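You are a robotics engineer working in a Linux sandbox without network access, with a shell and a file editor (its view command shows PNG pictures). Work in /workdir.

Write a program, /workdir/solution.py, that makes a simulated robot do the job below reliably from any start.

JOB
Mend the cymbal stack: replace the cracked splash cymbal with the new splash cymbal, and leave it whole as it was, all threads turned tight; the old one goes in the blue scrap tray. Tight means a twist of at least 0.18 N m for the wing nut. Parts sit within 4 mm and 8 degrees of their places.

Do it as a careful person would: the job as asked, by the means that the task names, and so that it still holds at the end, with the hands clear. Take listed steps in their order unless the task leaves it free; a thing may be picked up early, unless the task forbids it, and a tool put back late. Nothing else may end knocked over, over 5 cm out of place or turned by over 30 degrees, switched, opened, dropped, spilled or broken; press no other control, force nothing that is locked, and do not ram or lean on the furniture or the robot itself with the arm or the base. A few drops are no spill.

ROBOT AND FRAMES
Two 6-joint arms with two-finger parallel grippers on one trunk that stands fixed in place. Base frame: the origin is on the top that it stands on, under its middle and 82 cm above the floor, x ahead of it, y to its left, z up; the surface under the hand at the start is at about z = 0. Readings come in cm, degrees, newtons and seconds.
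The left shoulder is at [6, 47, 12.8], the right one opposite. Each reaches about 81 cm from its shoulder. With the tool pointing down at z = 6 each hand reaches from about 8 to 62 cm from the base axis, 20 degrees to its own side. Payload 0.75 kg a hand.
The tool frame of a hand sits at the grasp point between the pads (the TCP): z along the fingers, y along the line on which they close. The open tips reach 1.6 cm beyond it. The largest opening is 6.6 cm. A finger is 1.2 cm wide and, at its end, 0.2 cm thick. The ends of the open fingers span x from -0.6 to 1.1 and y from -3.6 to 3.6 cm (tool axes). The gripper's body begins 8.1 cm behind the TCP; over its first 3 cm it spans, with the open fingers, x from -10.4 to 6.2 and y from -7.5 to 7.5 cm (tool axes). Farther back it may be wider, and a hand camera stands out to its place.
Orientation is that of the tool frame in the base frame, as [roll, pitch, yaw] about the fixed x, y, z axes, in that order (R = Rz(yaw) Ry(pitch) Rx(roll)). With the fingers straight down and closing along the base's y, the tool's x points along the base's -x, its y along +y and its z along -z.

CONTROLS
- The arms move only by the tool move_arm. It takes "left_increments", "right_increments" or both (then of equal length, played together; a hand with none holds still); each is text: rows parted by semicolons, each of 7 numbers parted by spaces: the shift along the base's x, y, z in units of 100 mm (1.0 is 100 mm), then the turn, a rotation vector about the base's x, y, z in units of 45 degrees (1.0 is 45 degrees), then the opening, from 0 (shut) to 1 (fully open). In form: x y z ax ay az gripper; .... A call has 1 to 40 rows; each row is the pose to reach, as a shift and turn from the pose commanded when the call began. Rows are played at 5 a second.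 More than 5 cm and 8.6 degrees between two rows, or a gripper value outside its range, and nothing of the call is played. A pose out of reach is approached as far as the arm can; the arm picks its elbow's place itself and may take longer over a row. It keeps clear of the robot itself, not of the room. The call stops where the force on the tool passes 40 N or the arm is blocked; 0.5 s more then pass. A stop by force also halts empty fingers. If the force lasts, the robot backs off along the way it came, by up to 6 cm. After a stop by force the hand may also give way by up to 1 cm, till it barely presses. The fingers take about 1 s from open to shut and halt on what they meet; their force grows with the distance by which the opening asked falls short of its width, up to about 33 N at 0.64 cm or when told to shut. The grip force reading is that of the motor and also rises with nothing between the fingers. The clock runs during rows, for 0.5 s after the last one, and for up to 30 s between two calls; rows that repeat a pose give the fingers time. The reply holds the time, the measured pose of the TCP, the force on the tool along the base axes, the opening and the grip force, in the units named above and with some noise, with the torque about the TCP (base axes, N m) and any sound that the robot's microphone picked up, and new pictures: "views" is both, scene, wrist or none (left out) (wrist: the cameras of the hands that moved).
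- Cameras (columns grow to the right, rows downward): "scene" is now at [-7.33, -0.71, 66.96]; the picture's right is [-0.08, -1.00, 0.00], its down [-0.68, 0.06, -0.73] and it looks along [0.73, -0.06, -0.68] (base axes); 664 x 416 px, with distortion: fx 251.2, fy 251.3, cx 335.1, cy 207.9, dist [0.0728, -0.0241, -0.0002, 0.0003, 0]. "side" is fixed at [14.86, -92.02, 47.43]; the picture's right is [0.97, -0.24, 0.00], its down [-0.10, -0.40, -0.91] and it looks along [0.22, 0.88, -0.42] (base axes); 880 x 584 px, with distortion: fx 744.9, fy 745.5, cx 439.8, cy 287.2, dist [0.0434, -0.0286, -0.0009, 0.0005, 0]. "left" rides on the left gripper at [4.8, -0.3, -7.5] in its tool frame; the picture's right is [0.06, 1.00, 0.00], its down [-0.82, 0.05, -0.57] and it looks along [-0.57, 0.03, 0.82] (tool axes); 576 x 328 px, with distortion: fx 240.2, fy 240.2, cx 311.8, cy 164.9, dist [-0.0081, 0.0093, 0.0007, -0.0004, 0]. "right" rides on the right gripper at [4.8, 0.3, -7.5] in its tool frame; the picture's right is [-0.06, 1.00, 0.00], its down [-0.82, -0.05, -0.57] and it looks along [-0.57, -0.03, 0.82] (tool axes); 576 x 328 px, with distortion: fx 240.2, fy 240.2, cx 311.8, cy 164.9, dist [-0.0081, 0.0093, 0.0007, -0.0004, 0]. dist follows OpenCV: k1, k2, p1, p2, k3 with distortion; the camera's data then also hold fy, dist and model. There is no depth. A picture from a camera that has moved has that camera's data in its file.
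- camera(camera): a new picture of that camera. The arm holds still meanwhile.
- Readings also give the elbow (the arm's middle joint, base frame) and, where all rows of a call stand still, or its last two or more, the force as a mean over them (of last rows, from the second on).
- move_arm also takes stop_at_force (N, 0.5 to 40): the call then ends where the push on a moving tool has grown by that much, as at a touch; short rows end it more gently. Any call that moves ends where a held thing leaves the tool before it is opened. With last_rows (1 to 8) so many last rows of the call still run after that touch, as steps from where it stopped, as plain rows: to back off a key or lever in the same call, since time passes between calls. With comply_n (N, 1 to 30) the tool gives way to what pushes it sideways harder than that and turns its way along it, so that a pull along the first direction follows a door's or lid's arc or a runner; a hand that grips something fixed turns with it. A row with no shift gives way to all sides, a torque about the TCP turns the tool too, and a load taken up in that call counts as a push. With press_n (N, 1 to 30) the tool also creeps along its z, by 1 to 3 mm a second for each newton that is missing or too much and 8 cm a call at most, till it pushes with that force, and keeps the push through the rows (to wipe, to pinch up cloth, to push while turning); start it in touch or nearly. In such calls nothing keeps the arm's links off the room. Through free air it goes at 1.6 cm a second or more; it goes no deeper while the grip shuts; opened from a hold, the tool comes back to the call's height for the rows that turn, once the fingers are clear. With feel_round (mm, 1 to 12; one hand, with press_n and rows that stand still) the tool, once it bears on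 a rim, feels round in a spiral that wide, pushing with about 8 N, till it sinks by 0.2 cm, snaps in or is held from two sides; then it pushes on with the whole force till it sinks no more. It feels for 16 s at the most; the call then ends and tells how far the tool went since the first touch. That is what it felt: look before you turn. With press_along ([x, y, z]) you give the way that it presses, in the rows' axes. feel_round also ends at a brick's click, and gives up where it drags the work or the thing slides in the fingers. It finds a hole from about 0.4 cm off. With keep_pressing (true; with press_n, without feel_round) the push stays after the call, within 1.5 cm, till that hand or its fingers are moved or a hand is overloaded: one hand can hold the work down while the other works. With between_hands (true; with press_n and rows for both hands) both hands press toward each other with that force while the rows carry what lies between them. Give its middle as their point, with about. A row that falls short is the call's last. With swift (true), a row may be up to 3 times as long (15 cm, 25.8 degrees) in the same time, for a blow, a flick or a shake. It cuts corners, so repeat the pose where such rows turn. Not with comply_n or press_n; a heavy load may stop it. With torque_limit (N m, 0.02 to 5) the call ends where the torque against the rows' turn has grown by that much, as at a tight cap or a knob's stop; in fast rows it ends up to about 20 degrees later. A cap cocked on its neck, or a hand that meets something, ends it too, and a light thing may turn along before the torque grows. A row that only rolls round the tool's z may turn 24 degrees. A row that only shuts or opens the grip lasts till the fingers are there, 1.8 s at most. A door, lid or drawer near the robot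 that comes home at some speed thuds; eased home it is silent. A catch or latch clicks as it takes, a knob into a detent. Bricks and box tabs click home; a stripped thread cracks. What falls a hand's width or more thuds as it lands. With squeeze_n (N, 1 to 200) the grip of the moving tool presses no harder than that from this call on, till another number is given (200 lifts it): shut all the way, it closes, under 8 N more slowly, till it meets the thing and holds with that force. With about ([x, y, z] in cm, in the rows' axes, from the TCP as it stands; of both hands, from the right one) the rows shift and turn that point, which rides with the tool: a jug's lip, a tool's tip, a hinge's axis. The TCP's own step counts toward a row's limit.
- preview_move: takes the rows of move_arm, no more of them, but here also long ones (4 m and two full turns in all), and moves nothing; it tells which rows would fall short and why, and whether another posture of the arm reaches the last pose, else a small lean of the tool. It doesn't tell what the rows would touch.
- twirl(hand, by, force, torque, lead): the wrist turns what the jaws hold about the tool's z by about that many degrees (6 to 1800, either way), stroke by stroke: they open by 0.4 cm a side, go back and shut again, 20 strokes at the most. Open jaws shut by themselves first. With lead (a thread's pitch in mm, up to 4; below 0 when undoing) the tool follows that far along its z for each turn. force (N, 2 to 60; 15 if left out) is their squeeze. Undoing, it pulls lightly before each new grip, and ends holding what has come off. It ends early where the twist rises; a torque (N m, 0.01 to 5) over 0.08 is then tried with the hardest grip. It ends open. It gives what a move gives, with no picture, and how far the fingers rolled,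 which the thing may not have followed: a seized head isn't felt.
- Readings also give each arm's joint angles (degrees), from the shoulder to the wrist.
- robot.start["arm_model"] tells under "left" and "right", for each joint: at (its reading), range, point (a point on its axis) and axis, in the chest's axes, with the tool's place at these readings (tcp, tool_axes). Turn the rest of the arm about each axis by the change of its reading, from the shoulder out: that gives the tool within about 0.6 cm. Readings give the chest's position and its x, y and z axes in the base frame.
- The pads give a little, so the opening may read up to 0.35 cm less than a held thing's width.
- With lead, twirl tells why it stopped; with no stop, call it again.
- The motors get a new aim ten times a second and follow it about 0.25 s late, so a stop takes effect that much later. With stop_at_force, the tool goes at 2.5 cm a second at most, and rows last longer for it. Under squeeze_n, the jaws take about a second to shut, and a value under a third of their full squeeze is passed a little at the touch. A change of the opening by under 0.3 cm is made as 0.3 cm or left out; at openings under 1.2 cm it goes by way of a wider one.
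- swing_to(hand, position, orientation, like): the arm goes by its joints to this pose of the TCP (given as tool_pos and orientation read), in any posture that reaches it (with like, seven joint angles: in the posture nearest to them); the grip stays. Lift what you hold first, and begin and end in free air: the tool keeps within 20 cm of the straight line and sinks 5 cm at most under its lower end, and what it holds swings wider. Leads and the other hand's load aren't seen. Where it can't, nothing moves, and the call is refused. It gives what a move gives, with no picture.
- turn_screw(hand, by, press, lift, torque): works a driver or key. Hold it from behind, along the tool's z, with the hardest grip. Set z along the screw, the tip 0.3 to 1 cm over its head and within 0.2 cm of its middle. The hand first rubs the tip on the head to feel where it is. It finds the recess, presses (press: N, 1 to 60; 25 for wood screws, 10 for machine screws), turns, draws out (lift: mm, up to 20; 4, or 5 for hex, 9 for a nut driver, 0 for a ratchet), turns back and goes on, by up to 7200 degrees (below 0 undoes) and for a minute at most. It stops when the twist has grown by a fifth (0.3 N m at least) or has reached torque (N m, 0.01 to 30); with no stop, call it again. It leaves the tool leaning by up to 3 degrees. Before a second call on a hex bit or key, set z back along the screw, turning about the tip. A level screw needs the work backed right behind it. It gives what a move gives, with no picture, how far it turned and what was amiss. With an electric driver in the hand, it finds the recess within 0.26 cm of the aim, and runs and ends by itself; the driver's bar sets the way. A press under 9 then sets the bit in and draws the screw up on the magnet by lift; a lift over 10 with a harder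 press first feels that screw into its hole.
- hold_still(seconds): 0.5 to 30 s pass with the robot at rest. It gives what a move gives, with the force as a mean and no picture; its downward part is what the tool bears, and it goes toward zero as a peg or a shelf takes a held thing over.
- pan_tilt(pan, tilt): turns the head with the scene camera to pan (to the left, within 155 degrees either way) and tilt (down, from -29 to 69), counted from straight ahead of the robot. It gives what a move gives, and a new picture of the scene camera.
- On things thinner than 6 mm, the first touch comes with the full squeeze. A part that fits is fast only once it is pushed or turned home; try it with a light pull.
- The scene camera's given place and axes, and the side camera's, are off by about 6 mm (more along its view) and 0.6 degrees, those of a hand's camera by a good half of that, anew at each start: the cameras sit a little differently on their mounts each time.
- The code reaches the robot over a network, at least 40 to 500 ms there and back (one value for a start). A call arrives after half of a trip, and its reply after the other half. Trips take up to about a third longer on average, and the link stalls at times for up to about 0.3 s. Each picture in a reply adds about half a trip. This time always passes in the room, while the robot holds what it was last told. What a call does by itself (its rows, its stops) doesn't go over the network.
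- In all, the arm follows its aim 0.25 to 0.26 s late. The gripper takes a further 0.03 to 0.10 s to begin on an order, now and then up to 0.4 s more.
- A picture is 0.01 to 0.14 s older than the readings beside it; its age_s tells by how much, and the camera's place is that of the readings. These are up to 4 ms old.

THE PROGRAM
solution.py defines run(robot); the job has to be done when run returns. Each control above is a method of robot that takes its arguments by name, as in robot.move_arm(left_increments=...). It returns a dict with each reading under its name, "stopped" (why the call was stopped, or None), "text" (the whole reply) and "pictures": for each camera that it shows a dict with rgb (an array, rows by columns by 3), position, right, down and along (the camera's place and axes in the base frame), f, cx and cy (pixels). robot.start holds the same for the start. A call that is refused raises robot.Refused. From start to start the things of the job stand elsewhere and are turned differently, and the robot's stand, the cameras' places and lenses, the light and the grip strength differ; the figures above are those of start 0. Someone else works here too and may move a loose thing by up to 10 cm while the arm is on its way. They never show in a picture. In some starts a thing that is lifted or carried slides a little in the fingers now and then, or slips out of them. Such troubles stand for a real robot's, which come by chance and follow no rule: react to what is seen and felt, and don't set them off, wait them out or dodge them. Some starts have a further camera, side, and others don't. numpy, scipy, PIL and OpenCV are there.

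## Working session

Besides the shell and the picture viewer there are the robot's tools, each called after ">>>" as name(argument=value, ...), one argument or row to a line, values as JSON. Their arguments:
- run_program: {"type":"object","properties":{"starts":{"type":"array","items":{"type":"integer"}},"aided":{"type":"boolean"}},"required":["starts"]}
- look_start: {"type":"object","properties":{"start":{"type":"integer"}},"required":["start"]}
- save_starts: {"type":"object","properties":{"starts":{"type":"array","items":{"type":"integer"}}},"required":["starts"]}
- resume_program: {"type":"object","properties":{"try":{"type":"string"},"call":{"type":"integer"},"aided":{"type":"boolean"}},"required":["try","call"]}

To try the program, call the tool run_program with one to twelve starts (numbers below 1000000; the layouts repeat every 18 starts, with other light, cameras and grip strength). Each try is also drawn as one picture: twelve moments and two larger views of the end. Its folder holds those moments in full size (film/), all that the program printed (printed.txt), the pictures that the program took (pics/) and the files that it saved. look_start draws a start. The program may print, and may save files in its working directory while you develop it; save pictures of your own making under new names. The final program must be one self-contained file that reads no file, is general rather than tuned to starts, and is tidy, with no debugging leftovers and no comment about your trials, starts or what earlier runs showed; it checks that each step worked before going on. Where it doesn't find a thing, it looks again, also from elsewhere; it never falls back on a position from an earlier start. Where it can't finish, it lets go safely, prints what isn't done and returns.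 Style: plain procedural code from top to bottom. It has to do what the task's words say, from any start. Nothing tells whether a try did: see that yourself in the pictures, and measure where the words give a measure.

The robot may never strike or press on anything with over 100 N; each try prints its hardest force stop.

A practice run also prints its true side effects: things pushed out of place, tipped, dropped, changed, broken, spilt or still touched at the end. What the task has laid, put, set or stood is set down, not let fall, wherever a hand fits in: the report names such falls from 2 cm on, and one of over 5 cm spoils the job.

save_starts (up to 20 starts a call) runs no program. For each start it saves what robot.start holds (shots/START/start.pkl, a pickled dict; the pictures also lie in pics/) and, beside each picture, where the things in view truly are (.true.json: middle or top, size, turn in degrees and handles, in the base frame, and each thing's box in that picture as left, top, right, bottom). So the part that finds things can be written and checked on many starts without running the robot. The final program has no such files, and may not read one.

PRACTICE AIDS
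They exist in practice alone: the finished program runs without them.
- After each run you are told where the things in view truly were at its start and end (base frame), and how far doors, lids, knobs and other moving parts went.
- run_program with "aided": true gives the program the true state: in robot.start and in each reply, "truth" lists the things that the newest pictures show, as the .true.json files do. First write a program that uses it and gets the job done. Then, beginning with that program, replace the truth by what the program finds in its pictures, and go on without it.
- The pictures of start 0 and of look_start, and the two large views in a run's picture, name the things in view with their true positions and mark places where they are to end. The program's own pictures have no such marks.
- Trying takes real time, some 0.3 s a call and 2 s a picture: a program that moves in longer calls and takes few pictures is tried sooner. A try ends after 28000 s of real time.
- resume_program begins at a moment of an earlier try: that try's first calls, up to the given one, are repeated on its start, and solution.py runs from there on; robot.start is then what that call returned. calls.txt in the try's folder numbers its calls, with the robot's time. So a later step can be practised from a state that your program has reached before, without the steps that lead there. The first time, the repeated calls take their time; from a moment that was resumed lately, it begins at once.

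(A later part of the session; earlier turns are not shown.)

>>> run_program(
  starts=[242,243,244,245,246,247,248,249,250,251,252,253],
)

```text
start 242: the program ran to its end; ended at 1075 s after 482 calls; force stops 0; side effects: none; picture: runs/091_start242/film.png
truly, at the start (base frame, cm): new splash cymbal middle [29.3, 26.0, 5.4], turned -90.0 degrees; bell cymbal middle [28.3, 0.0, 10.0], turned -90.0 degrees; wing nut middle [28.3, 0.0, 12.4], turned -90.0 degrees; cracked splash cymbal middle [28.3, 0.0, 7.2], turned -90.0 degrees; scrap top [25.8, -25.0, 1.2], turned -90.0 degrees; blue scrap tray middle [25.8, -25.0, 2.2], turned -90.0 degrees; cymbal leaflet middle [52.1, -8.5, 13.3], turned -87.0 degrees; cymbal stand middle [28.3, 0.0, 6.9], turned -90.0 degrees; cymbal board middle [25.8, -0.5, 3.8], turned -90.0 degrees
truly, at the end (base frame, cm): new splash cymbal middle [28.2, 0.2, 7.2], turned -65.0 degrees; bell cymbal middle [28.2, 0.1, 10.0], turned -76.0 degrees; wing nut middle [28.3, 0.1, 12.3], turned 117.0 degrees; cracked splash cymbal middle [27.3, -25.7, 2.4], turned -54.0 degrees; scrap top [25.8, -25.0, 1.2], turned -90.0 degrees; blue scrap tray middle [25.8, -25.0, 2.2], turned -90.0 degrees
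Done: the new splash is on the stack, the wing nut is tight, the cracked splash is in the tray.

start 243: the program ran to its end; ended at 1067 s after 465 calls; force stops 0; side effects: none; picture: runs/091_start243/film.png
truly, at the start (base frame, cm): new splash cymbal middle [29.3, 26.0, 5.4], turned -90.0 degrees; bell cymbal middle [28.3, 0.0, 10.0], turned -90.0 degrees; wing nut middle [28.3, 0.0, 12.4], turned -90.0 degrees; cracked splash cymbal middle [28.3, 0.0, 7.2], turned -90.0 degrees; scrap top [25.8, -25.0, 1.2], turned -90.0 degrees; blue scrap tray middle [25.8, -25.0, 2.2], turned -90.0 degrees; cymbal leaflet middle [53.1, -11.0, 13.3], turned -91.0 degrees; cymbal stand middle [28.3, 0.0, 6.9], turned -90.0 degrees; cymbal board middle [25.8, -0.5, 3.8], turned -90.0 degrees
truly, at the end (base frame, cm): new splash cymbal middle [28.2, 0.2, 7.2], turned -75.0 degrees; bell cymbal middle [28.2, 0.0, 10.0], turned -76.0 degrees; wing nut middle [28.3, 0.0, 12.3], turned 116.0 degrees; cracked splash cymbal middle [27.2, -24.7, 2.4], turned -62.0 degrees; scrap top [25.8, -25.0, 1.2], turned -90.0 degrees; blue scrap tray middle [25.8, -25.0, 2.2], turned -90.0 degrees
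Done: the new splash is on the stack, the wing nut is tight, the cracked splash is in the tray.

start 244: the program ran to its end; ended at 1005 s after 454 calls; force stops 0; side effects: none; picture: runs/091_start244/film.png
truly, at the start (base frame, cm): new splash cymbal middle [34.3, 21.0, 5.4], turned -90.0 degrees; bell cymbal middle [33.3, -5.0, 10.0], turned -90.0 degrees; wing nut middle [33.3, -5.0, 12.4], turned -90.0 degrees; cracked splash cymbal middle [33.3, -5.0, 7.2], turned -90.0 degrees; scrap top [30.8, -30.0, 1.2], turned -90.0 degrees; cymbal stand middle [33.3, -5.0, 6.9], turned -90.0 degrees; blue scrap tray middle [30.8, -30.0, 2.2], turned -90.0 degrees; cymbal board middle [30.8, -5.5, 3.8], turned -90.0 degrees; cymbal leaflet middle [56.6, -2.9, 13.3], turned -91.0 degrees
truly, at the end (base frame, cm): new splash cymbal middle [33.3, -4.9, 7.2], turned -82.0 degrees; thick felt middle [33.3, -5.1, 9.5], turned -175.0 degrees; bell cymbal middle [33.2, -5.1, 10.0], turned -86.0 degrees; wing nut middle [33.3, -5.0, 12.3], turned 54.0 degrees; cracked splash cymbal middle [29.2, -29.3, 2.4], turned -103.0 degrees; scrap top [30.8, -30.0, 1.2], turned -90.0 degrees; blue scrap tray middle [30.8, -30.0, 2.2], turned -90.0 degrees; cymbal stand middle [33.3, -5.0, 6.9], turned -90.0 degrees; cymbal board middle [30.8, -5.5, 3.8], turned -90.0 degrees
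Done: the new splash is on the stack, the wing nut is tight, the cracked splash is in the tray.

start 245: the program ran to its end; ended at 951 s after 447 calls; force stops 0; side effects: none; picture: runs/091_start245/film.png
truly, at the start (base frame, cm): new splash cymbal middle [29.3, 26.0, 5.4], turned -90.0 degrees; bell cymbal middle [28.3, 0.0, 10.0], turned -90.0 degrees; wing nut middle [28.3, 0.0, 12.4], turned -90.0 degrees; cracked splash cymbal middle [28.3, 0.0, 7.2], turned -90.0 degrees; scrap top [25.8, -25.0, 1.2], turned -90.0 degrees; cymbal stand middle [28.3, 0.0, 6.9], turned -90.0 degrees; cymbal leaflet middle [52.2, -3.4, 13.3], turned -87.0 degrees; blue scrap tray middle [25.8, -25.0, 2.2], turned -90.0 degrees; cymbal board middle [25.8, -0.5, 3.8], turned -90.0 degrees
truly, at the end (base frame, cm): new splash cymbal middle [28.2, 0.1, 7.2], turned -56.0 degrees; thick felt middle [28.3, 0.0, 9.5], turned 146.0 degrees; bell cymbal middle [28.2, 0.0, 10.0], turned -75.0 degrees; wing nut middle [28.3, 0.0, 12.3], turned 72.0 degrees; cracked splash cymbal middle [27.3, -25.9, 2.4], turned -57.0 degrees; scrap top [25.9, -25.0, 1.2], turned -90.0 degrees; blue scrap tray middle [25.9, -25.0, 2.2], turned -90.0 degrees
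Done: the new splash is on the stack, the wing nut is tight, the cracked splash is in the tray.

start 246: the program ran to its end; ended at 1083 s after 493 calls; force stops 0; side effects: none; picture: runs/091_start246/film.png
truly, at the start (base frame, cm): new splash cymbal middle [29.3, 26.0, 5.4], turned -90.0 degrees; bell cymbal middle [28.3, 0.0, 10.0], turned -90.0 degrees; wing nut middle [28.3, 0.0, 12.4], turned -90.0 degrees; cracked splash cymbal middle [28.3, 0.0, 7.2], turned -90.0 degrees; scrap top [25.8, -25.0, 1.2], turned -90.0 degrees; blue scrap tray middle [25.8, -25.0, 2.2], turned -90.0 degrees; cymbal stand middle [28.3, 0.0, 6.9], turned -90.0 degrees; cymbal leaflet middle [51.9, 0.5, 13.3], turned -91.0 degrees; cymbal board middle [25.8, -0.5, 3.8], turned -90.0 degrees
truly, at the end (base frame, cm): new splash cymbal middle [28.2, 0.1, 7.2], turned -45.0 degrees; thick felt middle [28.3, 0.0, 9.5], turned -122.0 degrees; bell cymbal middle [28.3, -0.1, 10.0], turned -75.0 degrees; wing nut middle [28.3, 0.0, 12.3], turned 37.0 degrees; cracked splash cymbal middle [27.2, -24.5, 2.4], turned -72.0 degrees; scrap top [25.9, -25.0, 1.2], turned -90.0 degrees; blue scrap tray middle [25.9, -25.0, 2.2], turned -90.0 degrees
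Setback: the red felt is not where it was.
Done: the new splash is on the stack, the wing nut is tight, the cracked splash is in the tray.

start 247: the program ran to its end; ended at 1084 s after 452 calls; force stops 0; side effects: none; picture: runs/091_start247/film.png
truly, at the start (base frame, cm): new splash cymbal middle [29.3, 26.0, 5.4], turned -90.0 degrees; bell cymbal middle [28.3, 0.0, 10.0], turned -90.0 degrees; wing nut middle [28.3, 0.0, 12.4], turned -90.0 degrees; cracked splash cymbal middle [28.3, 0.0, 7.2], turned -90.0 degrees; scrap top [25.8, -25.0, 1.2], turned -90.0 degrees; cymbal stand middle [28.3, 0.0, 6.9], turned -90.0 degrees; blue scrap tray middle [25.8, -25.0, 2.2], turned -90.0 degrees; cymbal leaflet middle [52.6, -4.7, 13.3], turned -92.0 degrees; cymbal board middle [25.8, -0.5, 3.8], turned -90.0 degrees
truly, at the end (base frame, cm): new splash cymbal middle [28.2, 0.1, 7.2], turned -85.0 degrees; thick felt middle [28.3, 0.0, 9.5], turned -159.0 degrees; bell cymbal middle [28.3, -0.1, 10.0], turned -79.0 degrees; wing nut middle [28.3, 0.0, 12.3], turned 69.0 degrees; cracked splash cymbal middle [27.1, -25.1, 2.4], turned -66.0 degrees; scrap top [25.8, -25.0, 1.2], turned -90.0 degrees; blue scrap tray middle [25.8, -25.0, 2.2], turned -90.0 degrees
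Setback: the wing nut slipped out of the fingers.
Done: the new splash is on the stack, the wing nut is tight, the cracked splash is in the tray.

start 248: the program ran to its end; ended at 1079 s after 453 calls; force stops 0; side effects: none; picture: runs/091_start248/film.png
truly, at the start (base frame, cm): new splash cymbal middle [34.3, 31.0, 5.4], turned -90.0 degrees; bell cymbal middle [33.3, 5.0, 10.0], turned -90.0 degrees; wing nut middle [33.3, 5.0, 12.4], turned -90.0 degrees; cracked splash cymbal middle [33.3, 5.0, 7.2], turned -90.0 degrees; scrap top [30.8, -20.0, 1.2], turned -90.0 degrees; cymbal stand middle [33.3, 5.0, 6.9], turned -90.0 degrees; blue scrap tray middle [30.8, -20.0, 2.2], turned -90.0 degrees; cymbal board middle [30.8, 4.5, 3.8], turned -90.0 degrees; cymbal leaflet middle [57.3, 10.3, 13.3], turned -89.0 degrees
truly, at the end (base frame, cm): new splash cymbal middle [33.2, 5.1, 7.2], turned -77.0 degrees; bell cymbal middle [33.2, 5.0, 10.0], turned -74.0 degrees; wing nut middle [33.3, 5.0, 12.3], turned 124.0 degrees; cracked splash cymbal middle [32.3, -19.8, 2.4], turned -61.0 degrees; scrap top [30.8, -20.0, 1.2], turned -90.0 degrees; blue scrap tray middle [30.8, -20.0, 2.2], turned -90.0 degrees; cymbal stand middle [33.3, 5.0, 6.9], turned -90.0 degrees; cymbal board middle [30.8, 4.5, 3.8], turned -90.0 degrees
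Done: the new splash is on the stack, the wing nut is tight, the cracked splash is in the tray.

start 249: the program ran to its end; ended at 944 s after 450 calls; force stops 0; side effects: none; picture: runs/091_start249/film.png
truly, at the start (base frame, cm): new splash cymbal middle [39.3, 21.0, 5.4], turned -90.0 degrees; bell cymbal middle [38.3, -5.0, 10.0], turned -90.0 degrees; wing nut middle [38.3, -5.0, 12.4], turned -90.0 degrees; cracked splash cymbal middle [38.3, -5.0, 7.2], turned -90.0 degrees; scrap top [35.8, -30.0, 1.2], turned -90.0 degrees; cymbal stand middle [38.3, -5.0, 6.9], turned -90.0 degrees; blue scrap tray middle [35.8, -30.0, 2.2], turned -90.0 degrees; cymbal board middle [35.8, -5.5, 3.8], turned -90.0 degrees; cymbal leaflet middle [63.4, 2.6, 13.3], turned -90.0 degrees
truly, at the end (base frame, cm): new splash cymbal middle [38.3, -4.8, 7.2], turned -58.0 degrees; thick felt middle [38.3, -4.9, 9.5], turned -155.0 degrees; bell cymbal middle [38.2, -5.0, 10.0], turned -93.0 degrees; wing nut middle [38.3, -5.0, 12.3], turned 56.0 degrees; cracked splash cymbal middle [37.1, -28.7, 2.4], turned -79.0 degrees; scrap top [35.8, -30.0, 1.2], turned -90.0 degrees; blue scrap tray middle [35.8, -30.0, 2.2], turned -90.0 degrees; cymbal stand middle [38.3, -5.0, 6.9], turned -90.0 degrees
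Setback: the wing nut did not stay where it was set.
Done: the new splash is on the stack, the wing nut is tight, the cracked splash is in the tray.

start 250: the program ran to its end; ended at 928 s after 454 calls; force stops 0; side effects: none; picture: runs/091_start250/film.png
truly, at the start (base frame, cm): new splash cymbal middle [34.3, 21.0, 5.4], turned -90.0 degrees; bell cymbal middle [33.3, -5.0, 10.0], turned -90.0 degrees; wing nut middle [33.3, -5.0, 12.4], turned -90.0 degrees; cracked splash cymbal middle [33.3, -5.0, 7.2], turned -90.0 degrees; scrap top [30.8, -30.0, 1.2], turned -90.0 degrees; cymbal stand middle [33.3, -5.0, 6.9], turned -90.0 degrees; blue scrap tray middle [30.8, -30.0, 2.2], turned -90.0 degrees; cymbal board middle [30.8, -5.5, 3.8], turned -90.0 degrees; cymbal leaflet middle [57.7, -3.8, 13.3], turned -92.0 degrees
truly, at the end (base frame, cm): new splash cymbal middle [33.2, -4.9, 7.2], turned -56.0 degrees; thick felt middle [33.2, -5.0, 9.5], turned -172.0 degrees; bell cymbal middle [33.3, -5.1, 10.0], turned -85.0 degrees; wing nut middle [33.3, -5.0, 12.3], turned 61.0 degrees; cracked splash cymbal middle [32.2, -30.2, 2.4], turned -66.0 degrees; scrap top [30.9, -30.0, 1.2], turned -90.0 degrees; blue scrap tray middle [30.9, -30.0, 2.2], turned -90.0 degrees; cymbal stand middle [33.3, -5.0, 6.9], turned -90.0 degrees; cymbal board middle [30.8, -5.5, 3.8], turned -90.0 degrees
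Done: the new splash is on the stack, the wing nut is tight, the cracked splash is in the tray.

start 251: the program ran to its end; ended at 1111 s after 449 calls; force stops 0; side effects: none; picture: runs/091_start251/film.png
truly, at the start (base frame, cm): new splash cymbal middle [34.3, 31.0, 5.4], turned -90.0 degrees; bell cymbal middle [33.3, 5.0, 10.0], turned -90.0 degrees; wing nut middle [33.3, 5.0, 12.4], turned -90.0 degrees; cracked splash cymbal middle [33.3, 5.0, 7.2], turned -90.0 degrees; scrap top [30.8, -20.0, 1.2], turned -90.0 degrees; cymbal stand middle [33.3, 5.0, 6.9], turned -90.0 degrees; cymbal board middle [30.8, 4.5, 3.8], turned -90.0 degrees; blue scrap tray middle [30.8, -20.0, 2.2], turned -90.0 degrees; cymbal leaflet middle [56.4, 4.1, 13.3], turned -90.0 degrees
truly, at the end (base frame, cm): new splash cymbal middle [33.2, 5.2, 7.2], turned -98.0 degrees; bell cymbal middle [33.2, 5.0, 10.0], turned -78.0 degrees; wing nut middle [33.3, 5.0, 12.3], turned 126.0 degrees; cracked splash cymbal middle [32.4, -18.7, 2.4], turned -79.0 degrees; scrap top [30.8, -20.0, 1.2], turned -90.0 degrees; blue scrap tray middle [30.8, -20.0, 2.2], turned -90.0 degrees; cymbal stand middle [33.3, 5.0, 6.9], turned -90.0 degrees; cymbal board middle [30.8, 4.5, 3.8], turned -90.0 degrees
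Done: the new splash is on the stack, the wing nut is tight, the cracked splash is in the tray.

start 252: the program ran to its end; ended at 951 s after 454 calls; force stops 0; side effects: none; picture: runs/091_start252/film.png
truly, at the start (base frame, cm): new splash cymbal middle [39.3, 16.0, 5.4], turned -90.0 degrees; bell cymbal middle [38.3, -10.0, 10.0], turned -90.0 degrees; wing nut middle [38.3, -10.0, 12.4], turned -90.0 degrees; cracked splash cymbal middle [38.3, -10.0, 7.2], turned -90.0 degrees; scrap top [35.8, -35.0, 1.2], turned -90.0 degrees; cymbal stand middle [38.3, -10.0, 6.9], turned -90.0 degrees; cymbal board middle [35.8, -10.5, 3.8], turned -90.0 degrees; blue scrap tray middle [35.8, -35.0, 2.2], turned -90.0 degrees; cymbal leaflet middle [61.7, -15.8, 13.3], turned -88.0 degrees
truly, at the end (base frame, cm): new splash cymbal middle [38.3, -9.9, 7.2], turned -80.0 degrees; thick felt middle [38.2, -10.0, 9.5], turned -163.0 degrees; bell cymbal middle [38.2, -10.1, 10.0], turned -142.0 degrees; wing nut middle [38.3, -10.0, 12.3], turned 50.0 degrees; cracked splash cymbal middle [37.3, -36.1, 2.4], turned -54.0 degrees; scrap top [35.8, -35.0, 1.2], turned -90.0 degrees; blue scrap tray middle [35.8, -35.0, 2.2], turned -90.0 degrees; cymbal stand middle [38.3, -10.0, 6.9], turned -90.0 degrees; cymbal board middle [35.8, -10.5, 3.8], turned -90.0 degrees
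Done: the new splash is on the stack, the wing nut is tight, the cracked splash is in the tray.

start 253: the program ran to its end; ended at 982 s after 452 calls; force stops 0; side effects: none; picture: runs/091_start253/film.png
truly, at the start (base frame, cm): new splash cymbal middle [39.3, 36.0, 5.4], turned -90.0 degrees; bell cymbal middle [38.3, 10.0, 10.0], turned -90.0 degrees; wing nut middle [38.3, 10.0, 12.4], turned -90.0 degrees; cracked splash cymbal middle [38.3, 10.0, 7.2], turned -90.0 degrees; scrap top [35.8, -15.0, 1.2], turned -90.0 degrees; cymbal stand middle [38.3, 10.0, 6.9], turned -90.0 degrees; blue scrap tray middle [35.8, -15.0, 2.2], turned -90.0 degrees; cymbal board middle [35.8, 9.5, 3.8], turned -90.0 degrees; cymbal leaflet middle [62.7, 6.3, 13.3], turned -89.0 degrees
truly, at the end (base frame, cm): new splash cymbal middle [38.2, 10.1, 7.2], turned -99.0 degrees; bell cymbal middle [38.2, 9.9, 10.0], turned -83.0 degrees; wing nut middle [38.3, 10.0, 12.3], turned 133.0 degrees; cracked splash cymbal middle [34.2, -14.1, 2.4], turned -102.0 degrees; scrap top [35.8, -15.0, 1.2], turned -90.0 degrees; blue scrap tray middle [35.8, -15.0, 2.2], turned -90.0 degrees; cymbal stand middle [38.3, 10.0, 6.9], turned -90.0 degrees; cymbal board middle [35.8, 9.5, 3.8], turned -90.0 degrees
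Done: the new splash is on the stack, the wing nut is tight, the cracked splash is in the tray.
```

```bash
cd /workdir && cmp solution.py old/final_091.py && echo SAME && wc -l solution.py && python3 -m py_compile solution.py && echo compiled && grep -nE "open\(|truth|pickle|imwrite|np\.load|np\.save" solution.py | head; ls runs | tail -15
```

```text
SAME
2235 solution.py
compiled
090_start239
090_start240
090_start241
091_start242
091_start243
091_start244
091_start245
091_start246
091_start247
091_start248
091_start249
091_start250
091_start251
091_start252
091_start253
```

```bash
cd /workdir && for s in 246 247 249; do echo "=== $s"; cat runs/091_start$s/printed.txt; ls runs/091_start$s; done
```

```text
=== 246
Setback: the red felt is not where it was.
Done: the new splash is on the stack, the wing nut is tight, the cracked splash is in the tray.
calls.txt
film
film.png
pics
printed.txt
solution.py
=== 247
Setback: the wing nut slipped out of the fingers.
Done: the new splash is on the stack, the wing nut is tight, the cracked splash is in the tray.
calls.txt
film
film.png
pics
printed.txt
solution.py
=== 249
Setback: the wing nut did not stay where it was set.
Done: the new splash is on the stack, the wing nut is tight, the cracked splash is in the tray.
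calls.txt
film
film.png
pics
printed.txt
solution.py
```

View /workdir/runs/091_start247/film.png

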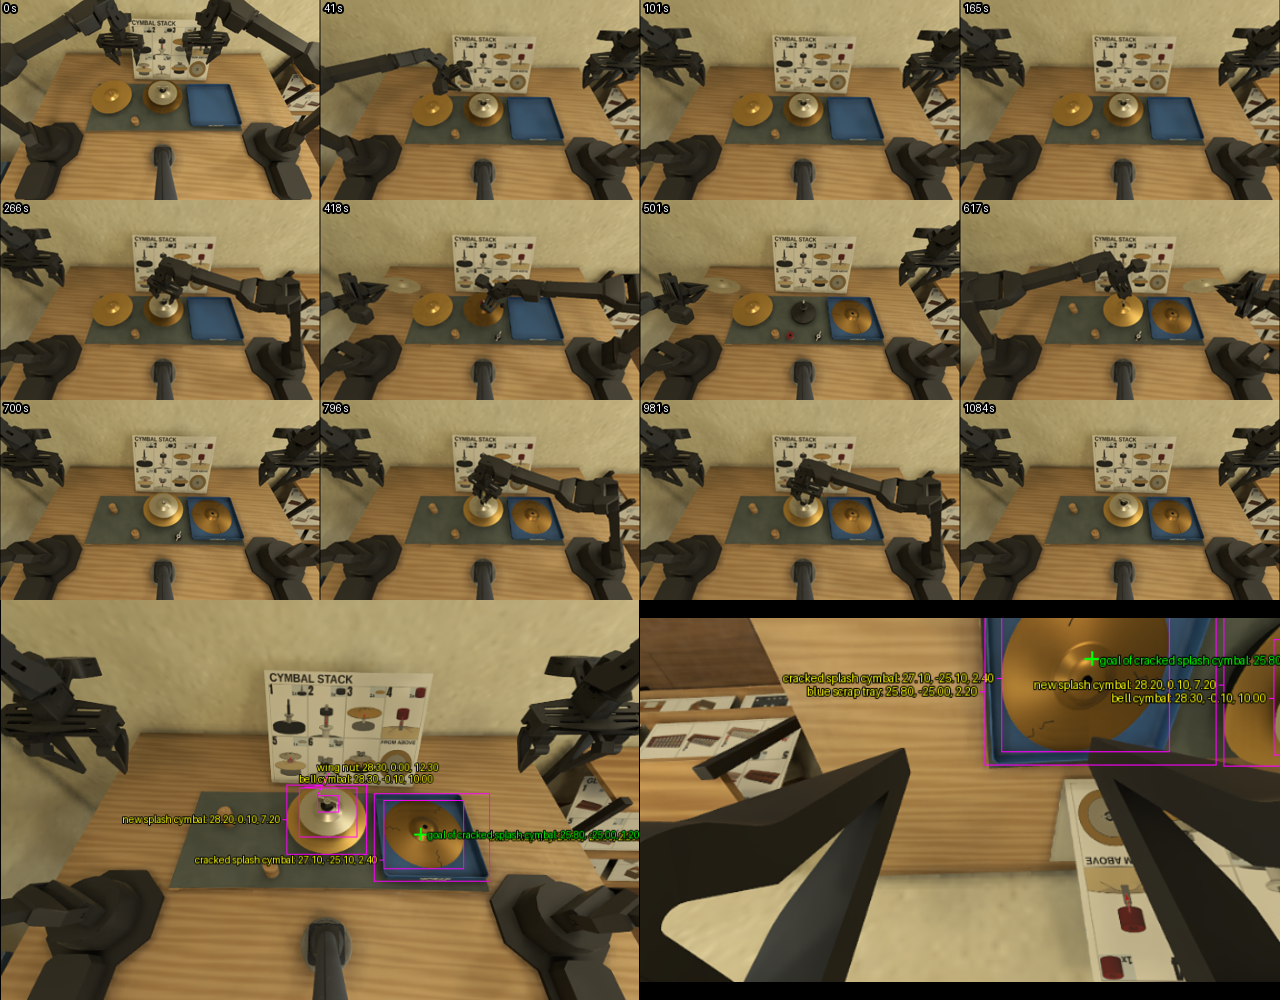

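View /workdir/runs/091_start249/film.png

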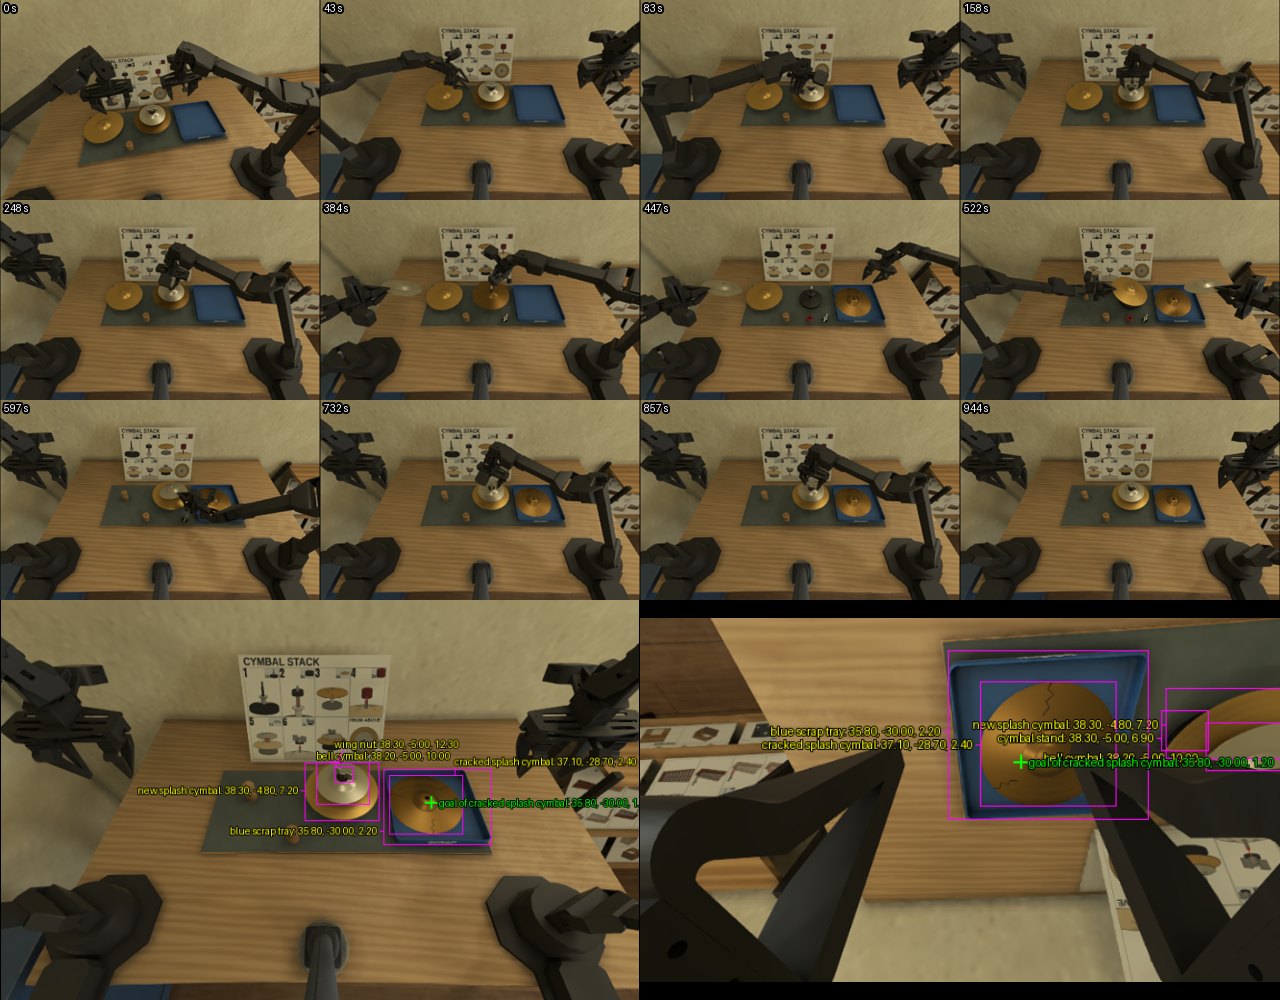

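```bash
cd /workdir && for s in $(seq 242 253); do cmp -s solution.py runs/091_start$s/solution.py && echo -n "$s same: "; tr '\n' ' ' < runs/091_start$s/printed.txt; echo; done
```

```text
242 same: Done: the new splash is on the stack, the wing nut is tight, the cracked splash is in the tray. 
243 same: Done: the new splash is on the stack, the wing nut is tight, the cracked splash is in the tray. 
244 same: Done: the new splash is on the stack, the wing nut is tight, the cracked splash is in the tray. 
245 same: Done: the new splash is on the stack, the wing nut is tight, the cracked splash is in the tray. 
246 same: Setback: the red felt is not where it was. Done: the new splash is on the stack, the wing nut is tight, the cracked splash is in the tray. 
247 same: Setback: the wing nut slipped out of the fingers. Done: the new splash is on the stack, the wing nut is tight, the cracked splash is in the tray. 
248 same: Done: the new splash is on the stack, the wing nut is tight, the cracked splash is in the tray. 
249 same: Setback: the wing nut did not stay where it was set. Done: the new splash is on the stack, the wing nut is tight, the cracked splash is in the tray. 
250 same: Done: the new splash is on the stack, the wing nut is tight, the cracked splash is in the tray. 
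251 same: Done: the new splash is on the stack, the wing nut is tight, the cracked splash is in the tray. 
252 same: Done: the new splash is on the stack, the wing nut is tight, the cracked splash is in the tray. 
253 same: Done: the new splash is on the stack, the wing nut is tight, the cracked splash is in the tray. 
```

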